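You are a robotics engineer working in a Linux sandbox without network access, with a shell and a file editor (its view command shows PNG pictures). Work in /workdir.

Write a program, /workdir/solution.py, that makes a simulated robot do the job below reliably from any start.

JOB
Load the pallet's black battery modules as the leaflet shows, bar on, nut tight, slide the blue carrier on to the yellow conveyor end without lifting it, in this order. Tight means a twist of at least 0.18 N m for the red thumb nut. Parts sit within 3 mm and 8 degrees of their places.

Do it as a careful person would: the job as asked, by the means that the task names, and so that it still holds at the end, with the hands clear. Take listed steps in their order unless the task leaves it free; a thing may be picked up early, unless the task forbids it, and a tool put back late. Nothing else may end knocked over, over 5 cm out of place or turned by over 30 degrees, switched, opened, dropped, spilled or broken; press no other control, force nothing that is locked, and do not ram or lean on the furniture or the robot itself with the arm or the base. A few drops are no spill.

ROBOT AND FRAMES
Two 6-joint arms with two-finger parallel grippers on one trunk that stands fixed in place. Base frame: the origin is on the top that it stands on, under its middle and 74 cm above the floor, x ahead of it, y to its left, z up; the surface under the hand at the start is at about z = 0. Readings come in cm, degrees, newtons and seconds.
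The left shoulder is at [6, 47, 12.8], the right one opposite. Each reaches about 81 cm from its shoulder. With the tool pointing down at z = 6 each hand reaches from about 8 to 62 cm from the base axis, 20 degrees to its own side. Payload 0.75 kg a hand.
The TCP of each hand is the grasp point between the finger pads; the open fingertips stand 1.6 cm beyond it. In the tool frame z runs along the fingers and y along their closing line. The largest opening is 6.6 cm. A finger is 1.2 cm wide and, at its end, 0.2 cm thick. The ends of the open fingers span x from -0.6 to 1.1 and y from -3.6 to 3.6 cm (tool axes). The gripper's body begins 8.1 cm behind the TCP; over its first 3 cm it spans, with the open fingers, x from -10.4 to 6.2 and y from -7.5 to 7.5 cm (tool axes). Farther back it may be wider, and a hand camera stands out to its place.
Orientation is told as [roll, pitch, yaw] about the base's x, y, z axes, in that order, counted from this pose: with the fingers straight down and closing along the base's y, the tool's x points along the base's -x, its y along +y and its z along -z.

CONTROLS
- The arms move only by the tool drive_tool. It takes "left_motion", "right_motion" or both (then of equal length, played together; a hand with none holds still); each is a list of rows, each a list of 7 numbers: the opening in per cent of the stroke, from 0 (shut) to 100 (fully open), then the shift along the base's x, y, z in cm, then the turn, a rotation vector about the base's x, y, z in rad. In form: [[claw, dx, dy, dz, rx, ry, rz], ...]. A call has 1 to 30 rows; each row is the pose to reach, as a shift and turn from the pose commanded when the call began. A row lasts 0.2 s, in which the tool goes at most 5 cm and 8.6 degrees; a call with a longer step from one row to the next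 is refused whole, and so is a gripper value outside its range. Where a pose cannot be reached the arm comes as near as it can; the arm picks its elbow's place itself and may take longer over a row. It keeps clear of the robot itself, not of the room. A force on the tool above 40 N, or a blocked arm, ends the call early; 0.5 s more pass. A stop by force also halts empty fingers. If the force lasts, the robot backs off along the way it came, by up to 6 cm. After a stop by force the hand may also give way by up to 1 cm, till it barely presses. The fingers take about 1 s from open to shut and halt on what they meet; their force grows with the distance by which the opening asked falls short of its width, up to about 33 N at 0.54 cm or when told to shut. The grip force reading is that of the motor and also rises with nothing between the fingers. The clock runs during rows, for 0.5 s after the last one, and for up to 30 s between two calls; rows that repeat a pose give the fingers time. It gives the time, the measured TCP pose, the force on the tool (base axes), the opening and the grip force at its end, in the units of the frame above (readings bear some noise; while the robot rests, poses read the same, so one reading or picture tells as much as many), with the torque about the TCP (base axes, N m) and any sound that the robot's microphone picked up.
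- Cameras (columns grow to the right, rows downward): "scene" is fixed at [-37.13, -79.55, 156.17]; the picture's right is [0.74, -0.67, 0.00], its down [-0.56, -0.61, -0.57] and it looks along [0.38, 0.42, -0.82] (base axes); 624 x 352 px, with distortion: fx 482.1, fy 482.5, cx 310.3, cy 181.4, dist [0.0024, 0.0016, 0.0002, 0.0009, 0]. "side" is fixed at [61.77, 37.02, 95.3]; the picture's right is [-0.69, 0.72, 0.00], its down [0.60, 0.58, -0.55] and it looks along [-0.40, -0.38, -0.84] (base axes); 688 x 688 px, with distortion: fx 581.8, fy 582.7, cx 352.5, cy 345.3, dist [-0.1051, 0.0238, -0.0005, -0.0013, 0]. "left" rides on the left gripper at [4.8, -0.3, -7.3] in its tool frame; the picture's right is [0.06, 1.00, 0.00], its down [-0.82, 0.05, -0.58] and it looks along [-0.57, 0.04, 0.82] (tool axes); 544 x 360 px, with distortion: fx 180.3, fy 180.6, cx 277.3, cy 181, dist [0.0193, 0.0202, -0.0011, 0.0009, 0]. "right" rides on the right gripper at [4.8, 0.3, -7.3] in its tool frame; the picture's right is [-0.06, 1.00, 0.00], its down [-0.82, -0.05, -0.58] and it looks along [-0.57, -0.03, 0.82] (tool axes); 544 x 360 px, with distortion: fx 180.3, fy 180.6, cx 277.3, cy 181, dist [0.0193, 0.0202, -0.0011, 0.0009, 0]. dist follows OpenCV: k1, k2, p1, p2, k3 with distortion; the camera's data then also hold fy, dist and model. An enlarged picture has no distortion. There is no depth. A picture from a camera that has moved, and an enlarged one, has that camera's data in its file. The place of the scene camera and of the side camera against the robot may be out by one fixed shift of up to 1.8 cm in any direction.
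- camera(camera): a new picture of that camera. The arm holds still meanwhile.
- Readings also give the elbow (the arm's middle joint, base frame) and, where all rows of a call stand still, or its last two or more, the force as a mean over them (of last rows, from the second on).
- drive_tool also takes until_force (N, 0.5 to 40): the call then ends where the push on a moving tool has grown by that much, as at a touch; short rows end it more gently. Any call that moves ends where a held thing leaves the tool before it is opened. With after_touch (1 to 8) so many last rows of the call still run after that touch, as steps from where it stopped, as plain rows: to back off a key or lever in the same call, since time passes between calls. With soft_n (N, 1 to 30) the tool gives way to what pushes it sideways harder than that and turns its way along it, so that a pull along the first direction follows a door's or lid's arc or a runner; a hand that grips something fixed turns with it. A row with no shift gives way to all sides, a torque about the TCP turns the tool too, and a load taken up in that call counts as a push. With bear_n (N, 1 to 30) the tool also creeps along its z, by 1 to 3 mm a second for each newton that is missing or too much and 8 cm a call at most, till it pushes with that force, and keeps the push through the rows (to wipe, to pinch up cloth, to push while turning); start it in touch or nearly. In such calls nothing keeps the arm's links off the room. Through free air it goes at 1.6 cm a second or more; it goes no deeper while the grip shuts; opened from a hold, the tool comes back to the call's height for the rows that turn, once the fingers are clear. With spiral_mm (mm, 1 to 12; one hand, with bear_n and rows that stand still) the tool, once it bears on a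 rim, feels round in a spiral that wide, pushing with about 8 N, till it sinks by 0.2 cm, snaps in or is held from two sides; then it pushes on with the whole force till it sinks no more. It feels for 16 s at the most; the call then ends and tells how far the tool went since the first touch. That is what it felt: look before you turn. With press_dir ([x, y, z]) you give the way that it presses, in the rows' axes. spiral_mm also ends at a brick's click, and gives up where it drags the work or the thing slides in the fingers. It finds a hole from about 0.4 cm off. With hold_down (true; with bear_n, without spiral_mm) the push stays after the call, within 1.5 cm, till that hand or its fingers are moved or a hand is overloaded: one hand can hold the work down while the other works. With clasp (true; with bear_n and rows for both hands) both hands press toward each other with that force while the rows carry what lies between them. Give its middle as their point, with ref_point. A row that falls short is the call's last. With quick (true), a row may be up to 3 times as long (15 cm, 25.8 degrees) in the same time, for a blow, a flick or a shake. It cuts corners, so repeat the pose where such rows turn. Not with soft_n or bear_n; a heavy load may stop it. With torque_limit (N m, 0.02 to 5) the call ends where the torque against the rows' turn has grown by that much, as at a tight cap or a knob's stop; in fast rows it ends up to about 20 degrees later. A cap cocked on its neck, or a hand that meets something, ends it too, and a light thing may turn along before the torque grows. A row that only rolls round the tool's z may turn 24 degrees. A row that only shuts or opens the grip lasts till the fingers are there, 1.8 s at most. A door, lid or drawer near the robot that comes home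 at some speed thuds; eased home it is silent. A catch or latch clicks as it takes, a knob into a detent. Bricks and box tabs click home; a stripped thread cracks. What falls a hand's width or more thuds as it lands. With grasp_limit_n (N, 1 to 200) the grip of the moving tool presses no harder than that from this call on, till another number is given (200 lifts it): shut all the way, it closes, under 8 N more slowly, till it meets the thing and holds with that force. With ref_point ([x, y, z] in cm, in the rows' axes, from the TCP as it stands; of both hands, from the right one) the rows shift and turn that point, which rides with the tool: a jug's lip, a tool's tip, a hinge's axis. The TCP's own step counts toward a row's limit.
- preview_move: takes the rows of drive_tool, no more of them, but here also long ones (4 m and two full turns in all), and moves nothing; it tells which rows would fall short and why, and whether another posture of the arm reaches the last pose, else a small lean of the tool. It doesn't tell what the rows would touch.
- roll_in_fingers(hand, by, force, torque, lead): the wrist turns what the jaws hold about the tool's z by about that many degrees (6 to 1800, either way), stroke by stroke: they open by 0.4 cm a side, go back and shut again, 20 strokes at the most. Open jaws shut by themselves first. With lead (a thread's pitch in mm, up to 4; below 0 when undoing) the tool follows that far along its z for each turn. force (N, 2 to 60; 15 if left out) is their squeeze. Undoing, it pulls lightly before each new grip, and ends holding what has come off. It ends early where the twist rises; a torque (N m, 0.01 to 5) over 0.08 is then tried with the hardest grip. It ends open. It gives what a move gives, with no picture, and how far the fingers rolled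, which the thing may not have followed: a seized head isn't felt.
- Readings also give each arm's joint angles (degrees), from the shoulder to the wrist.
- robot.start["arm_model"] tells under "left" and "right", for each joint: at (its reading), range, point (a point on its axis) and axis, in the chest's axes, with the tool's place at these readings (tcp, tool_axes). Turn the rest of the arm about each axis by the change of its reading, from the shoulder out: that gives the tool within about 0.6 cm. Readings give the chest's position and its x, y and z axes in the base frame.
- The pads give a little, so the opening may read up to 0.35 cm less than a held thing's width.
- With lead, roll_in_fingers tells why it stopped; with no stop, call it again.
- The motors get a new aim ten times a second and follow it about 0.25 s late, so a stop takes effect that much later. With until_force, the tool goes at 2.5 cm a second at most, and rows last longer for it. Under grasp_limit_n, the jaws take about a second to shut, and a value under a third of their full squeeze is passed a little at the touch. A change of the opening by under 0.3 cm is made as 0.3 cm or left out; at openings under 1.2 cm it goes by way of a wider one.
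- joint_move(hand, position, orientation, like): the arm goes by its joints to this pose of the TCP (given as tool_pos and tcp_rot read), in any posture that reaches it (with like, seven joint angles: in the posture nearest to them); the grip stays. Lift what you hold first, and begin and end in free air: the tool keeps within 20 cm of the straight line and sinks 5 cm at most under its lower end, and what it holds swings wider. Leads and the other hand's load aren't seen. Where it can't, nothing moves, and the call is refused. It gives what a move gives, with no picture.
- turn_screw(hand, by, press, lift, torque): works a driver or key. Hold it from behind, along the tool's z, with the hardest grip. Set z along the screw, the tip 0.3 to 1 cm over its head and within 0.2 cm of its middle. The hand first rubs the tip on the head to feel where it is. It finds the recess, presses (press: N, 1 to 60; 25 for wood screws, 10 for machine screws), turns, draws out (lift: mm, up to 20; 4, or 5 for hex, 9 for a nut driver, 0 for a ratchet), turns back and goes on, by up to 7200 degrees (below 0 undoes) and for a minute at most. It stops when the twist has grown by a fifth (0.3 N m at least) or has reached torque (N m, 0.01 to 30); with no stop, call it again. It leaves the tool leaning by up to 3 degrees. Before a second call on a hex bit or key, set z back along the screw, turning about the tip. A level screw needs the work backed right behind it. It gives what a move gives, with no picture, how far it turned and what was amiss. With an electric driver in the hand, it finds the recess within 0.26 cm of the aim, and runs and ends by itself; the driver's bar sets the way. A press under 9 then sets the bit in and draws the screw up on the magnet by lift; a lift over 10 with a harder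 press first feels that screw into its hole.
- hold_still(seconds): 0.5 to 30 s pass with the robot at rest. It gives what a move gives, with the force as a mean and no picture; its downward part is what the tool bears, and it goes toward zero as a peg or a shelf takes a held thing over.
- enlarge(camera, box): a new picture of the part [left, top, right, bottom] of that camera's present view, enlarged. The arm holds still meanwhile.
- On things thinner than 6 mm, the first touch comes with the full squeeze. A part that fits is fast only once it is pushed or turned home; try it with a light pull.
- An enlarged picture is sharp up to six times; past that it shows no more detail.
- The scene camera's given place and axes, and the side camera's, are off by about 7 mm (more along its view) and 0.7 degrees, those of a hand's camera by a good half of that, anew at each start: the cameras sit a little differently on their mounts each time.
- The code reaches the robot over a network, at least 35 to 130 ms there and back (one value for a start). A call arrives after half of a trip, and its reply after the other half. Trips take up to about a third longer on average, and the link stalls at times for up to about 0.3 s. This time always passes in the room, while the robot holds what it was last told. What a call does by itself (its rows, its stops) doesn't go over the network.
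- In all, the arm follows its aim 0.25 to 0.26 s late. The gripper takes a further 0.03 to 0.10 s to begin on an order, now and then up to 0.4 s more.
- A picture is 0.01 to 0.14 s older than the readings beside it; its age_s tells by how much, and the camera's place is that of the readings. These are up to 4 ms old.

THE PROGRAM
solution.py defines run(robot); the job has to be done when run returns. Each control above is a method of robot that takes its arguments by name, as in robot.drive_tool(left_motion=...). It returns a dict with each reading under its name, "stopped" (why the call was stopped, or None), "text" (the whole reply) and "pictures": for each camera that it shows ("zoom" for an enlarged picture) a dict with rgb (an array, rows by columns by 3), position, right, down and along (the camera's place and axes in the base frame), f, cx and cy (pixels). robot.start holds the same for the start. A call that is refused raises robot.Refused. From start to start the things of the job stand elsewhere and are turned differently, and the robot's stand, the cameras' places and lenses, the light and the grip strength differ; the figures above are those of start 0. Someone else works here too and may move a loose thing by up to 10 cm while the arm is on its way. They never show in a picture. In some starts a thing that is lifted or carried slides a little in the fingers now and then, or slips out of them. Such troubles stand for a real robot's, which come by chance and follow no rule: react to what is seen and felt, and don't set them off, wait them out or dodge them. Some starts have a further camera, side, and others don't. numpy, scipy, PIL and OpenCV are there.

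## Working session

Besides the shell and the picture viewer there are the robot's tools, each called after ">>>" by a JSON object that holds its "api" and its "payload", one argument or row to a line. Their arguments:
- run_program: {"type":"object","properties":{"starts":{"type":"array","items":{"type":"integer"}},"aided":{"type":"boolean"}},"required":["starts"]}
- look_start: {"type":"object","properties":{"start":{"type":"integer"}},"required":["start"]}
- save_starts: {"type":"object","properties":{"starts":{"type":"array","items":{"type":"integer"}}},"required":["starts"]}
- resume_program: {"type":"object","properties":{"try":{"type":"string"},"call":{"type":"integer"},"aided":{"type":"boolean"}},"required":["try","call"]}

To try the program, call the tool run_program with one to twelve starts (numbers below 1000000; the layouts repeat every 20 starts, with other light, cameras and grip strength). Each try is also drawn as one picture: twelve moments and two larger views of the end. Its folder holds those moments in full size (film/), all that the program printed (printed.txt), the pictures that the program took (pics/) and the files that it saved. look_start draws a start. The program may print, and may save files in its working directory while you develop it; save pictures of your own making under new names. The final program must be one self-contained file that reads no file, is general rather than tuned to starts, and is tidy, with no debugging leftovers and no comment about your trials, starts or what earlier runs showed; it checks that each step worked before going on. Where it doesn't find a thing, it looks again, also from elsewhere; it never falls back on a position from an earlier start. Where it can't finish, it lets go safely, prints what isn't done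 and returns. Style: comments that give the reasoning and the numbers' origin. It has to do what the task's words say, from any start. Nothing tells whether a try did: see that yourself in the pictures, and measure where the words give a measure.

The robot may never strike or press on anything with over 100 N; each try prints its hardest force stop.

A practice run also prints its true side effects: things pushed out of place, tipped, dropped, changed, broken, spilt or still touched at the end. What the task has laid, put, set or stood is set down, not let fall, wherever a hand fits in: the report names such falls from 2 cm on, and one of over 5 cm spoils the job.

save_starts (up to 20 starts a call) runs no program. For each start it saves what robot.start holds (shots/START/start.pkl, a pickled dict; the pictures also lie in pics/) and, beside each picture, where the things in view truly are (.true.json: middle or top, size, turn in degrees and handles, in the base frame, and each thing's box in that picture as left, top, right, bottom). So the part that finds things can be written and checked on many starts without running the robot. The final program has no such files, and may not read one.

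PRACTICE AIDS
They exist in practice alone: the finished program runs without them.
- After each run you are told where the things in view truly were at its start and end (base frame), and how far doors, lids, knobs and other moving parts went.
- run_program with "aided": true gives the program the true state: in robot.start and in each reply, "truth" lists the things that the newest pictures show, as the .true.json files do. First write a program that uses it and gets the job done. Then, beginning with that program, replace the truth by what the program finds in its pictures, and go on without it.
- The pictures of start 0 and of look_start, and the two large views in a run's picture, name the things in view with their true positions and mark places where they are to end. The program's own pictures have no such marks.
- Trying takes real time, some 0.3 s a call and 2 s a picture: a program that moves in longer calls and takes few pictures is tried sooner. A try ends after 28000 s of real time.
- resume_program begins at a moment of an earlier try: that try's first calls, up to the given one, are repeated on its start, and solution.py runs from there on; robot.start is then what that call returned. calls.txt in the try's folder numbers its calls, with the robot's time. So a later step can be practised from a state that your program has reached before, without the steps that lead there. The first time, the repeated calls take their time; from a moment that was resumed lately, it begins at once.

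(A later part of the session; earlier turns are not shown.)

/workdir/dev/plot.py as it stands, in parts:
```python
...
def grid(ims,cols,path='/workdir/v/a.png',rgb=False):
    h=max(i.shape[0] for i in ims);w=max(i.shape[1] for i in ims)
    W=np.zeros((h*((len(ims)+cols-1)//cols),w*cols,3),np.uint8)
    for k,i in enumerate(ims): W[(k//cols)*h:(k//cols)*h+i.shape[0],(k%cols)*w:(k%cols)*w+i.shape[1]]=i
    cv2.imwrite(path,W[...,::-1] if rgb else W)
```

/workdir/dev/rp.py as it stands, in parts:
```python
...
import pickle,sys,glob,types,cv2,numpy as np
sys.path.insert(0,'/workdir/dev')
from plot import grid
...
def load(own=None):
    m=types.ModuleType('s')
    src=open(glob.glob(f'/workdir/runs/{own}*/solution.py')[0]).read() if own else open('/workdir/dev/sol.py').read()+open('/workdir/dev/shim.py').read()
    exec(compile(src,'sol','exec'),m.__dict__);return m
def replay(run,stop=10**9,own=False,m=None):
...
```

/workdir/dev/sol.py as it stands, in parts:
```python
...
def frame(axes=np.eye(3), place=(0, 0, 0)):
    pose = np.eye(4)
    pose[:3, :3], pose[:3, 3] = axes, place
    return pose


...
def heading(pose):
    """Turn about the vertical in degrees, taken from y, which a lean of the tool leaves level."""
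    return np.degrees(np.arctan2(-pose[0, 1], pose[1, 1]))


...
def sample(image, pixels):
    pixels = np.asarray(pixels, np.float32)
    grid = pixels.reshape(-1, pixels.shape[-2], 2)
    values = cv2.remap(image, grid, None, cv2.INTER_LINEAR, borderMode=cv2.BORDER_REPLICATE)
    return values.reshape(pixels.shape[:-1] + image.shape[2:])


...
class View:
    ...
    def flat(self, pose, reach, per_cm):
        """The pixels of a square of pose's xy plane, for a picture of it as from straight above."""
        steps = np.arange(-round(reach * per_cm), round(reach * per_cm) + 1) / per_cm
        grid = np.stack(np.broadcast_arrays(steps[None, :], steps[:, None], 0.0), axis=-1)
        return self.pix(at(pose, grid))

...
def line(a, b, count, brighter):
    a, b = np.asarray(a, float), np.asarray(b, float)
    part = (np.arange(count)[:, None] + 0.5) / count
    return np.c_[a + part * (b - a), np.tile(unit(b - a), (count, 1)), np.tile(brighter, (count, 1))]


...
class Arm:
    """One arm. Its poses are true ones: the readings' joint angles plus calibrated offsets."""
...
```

View /workdir/v/a.png

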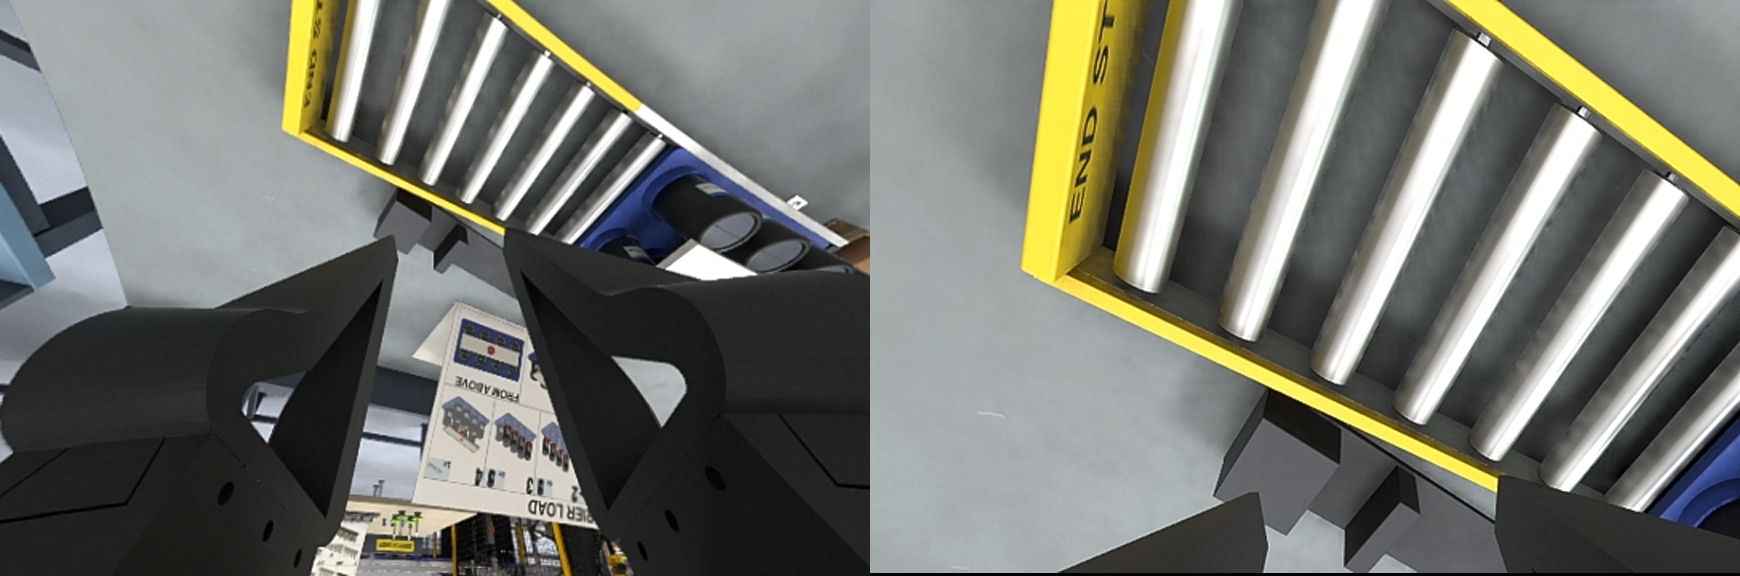

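```bash
cd /workdir && cat > /tmp/x.py <<'E'
import sys; sys.path.insert(0,'/workdir/dev')
from rp import *
m=load('010_start26'); V=[]
f=m.Arm.look
def g(s,*a,**k):
    v=f(s,*a,**k); V.append(v); return v
m.Arm.look=g
replay('010_start26',m=m)
car=m.JOB.carrier; print(car[:3,3], m.heading(car))
ims=[]
for v in V[-2:]:
  for z in (5.6,):
    pose=m.frame(place=(32.3,-30,z))
    im=m.sample(v.rgb,v.flat(pose,18,24)).astype(np.uint8).copy()
    for k in range(-18,19,2):
        c=(k+18)*24; cv2.line(im,(c,0),(c,12),(255,0,0)); cv2.line(im,(0,c),(12,c),(255,0,0)); cv2.putText(im,str(k),(c-8,28),0,.4,(255,0,0)); cv2.putText(im,str(k-30),(14,c+4),0,.4,(255,0,0))
    ims.append(im)
grid(ims,2,rgb=True)
v=V[-1]; print('eye',v.pose[:3,3])
def hit(u,z):
    d=v.pose[:3,:3]@np.r_[(np.array(u)/1.6-v.centre)/v.focus,1]; return v.pose[:3,3]+d*(z-v.pose[2,3])/d[2]
for name,u in (('stop inner top corner',(1053-870,281)),('stop outer top corner',(1021-870,268)),('rail inner at stop',(1064-870,277)),('inner top far',(1083-870,0)),('outer top far',(1051-870,0))):
    print(name,[hit(u,z).round(2).tolist() for z in (5.6,6,6.5,7)])
E
python3 /tmp/x.py
```

```text
[32.28  4.86  7.05] 0.10525832674571024
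eye [ 27.11 -33.95  36.73]
stop inner top corner [[40.57, -42.39, 5.6], [40.39, -42.28, 6.0], [40.18, -42.15, 6.5], [39.96, -42.01, 7.0]]
stop outer top corner [[40.65, -43.74, 5.6], [40.48, -43.61, 6.0], [40.26, -43.45, 6.5], [40.05, -43.3, 7.0]]
rail inner at stop [[40.17, -41.98, 5.6], [40.01, -41.88, 6.0], [39.8, -41.75, 6.5], [39.59, -41.62, 7.0]]
inner top far [[30.61, -42.88, 5.6], [30.56, -42.77, 6.0], [30.51, -42.62, 6.5], [30.45, -42.48, 7.0]]
outer top far [[31.12, -43.88, 5.6], [31.07, -43.76, 6.0], [31.01, -43.6, 6.5], [30.94, -43.44, 7.0]]
```

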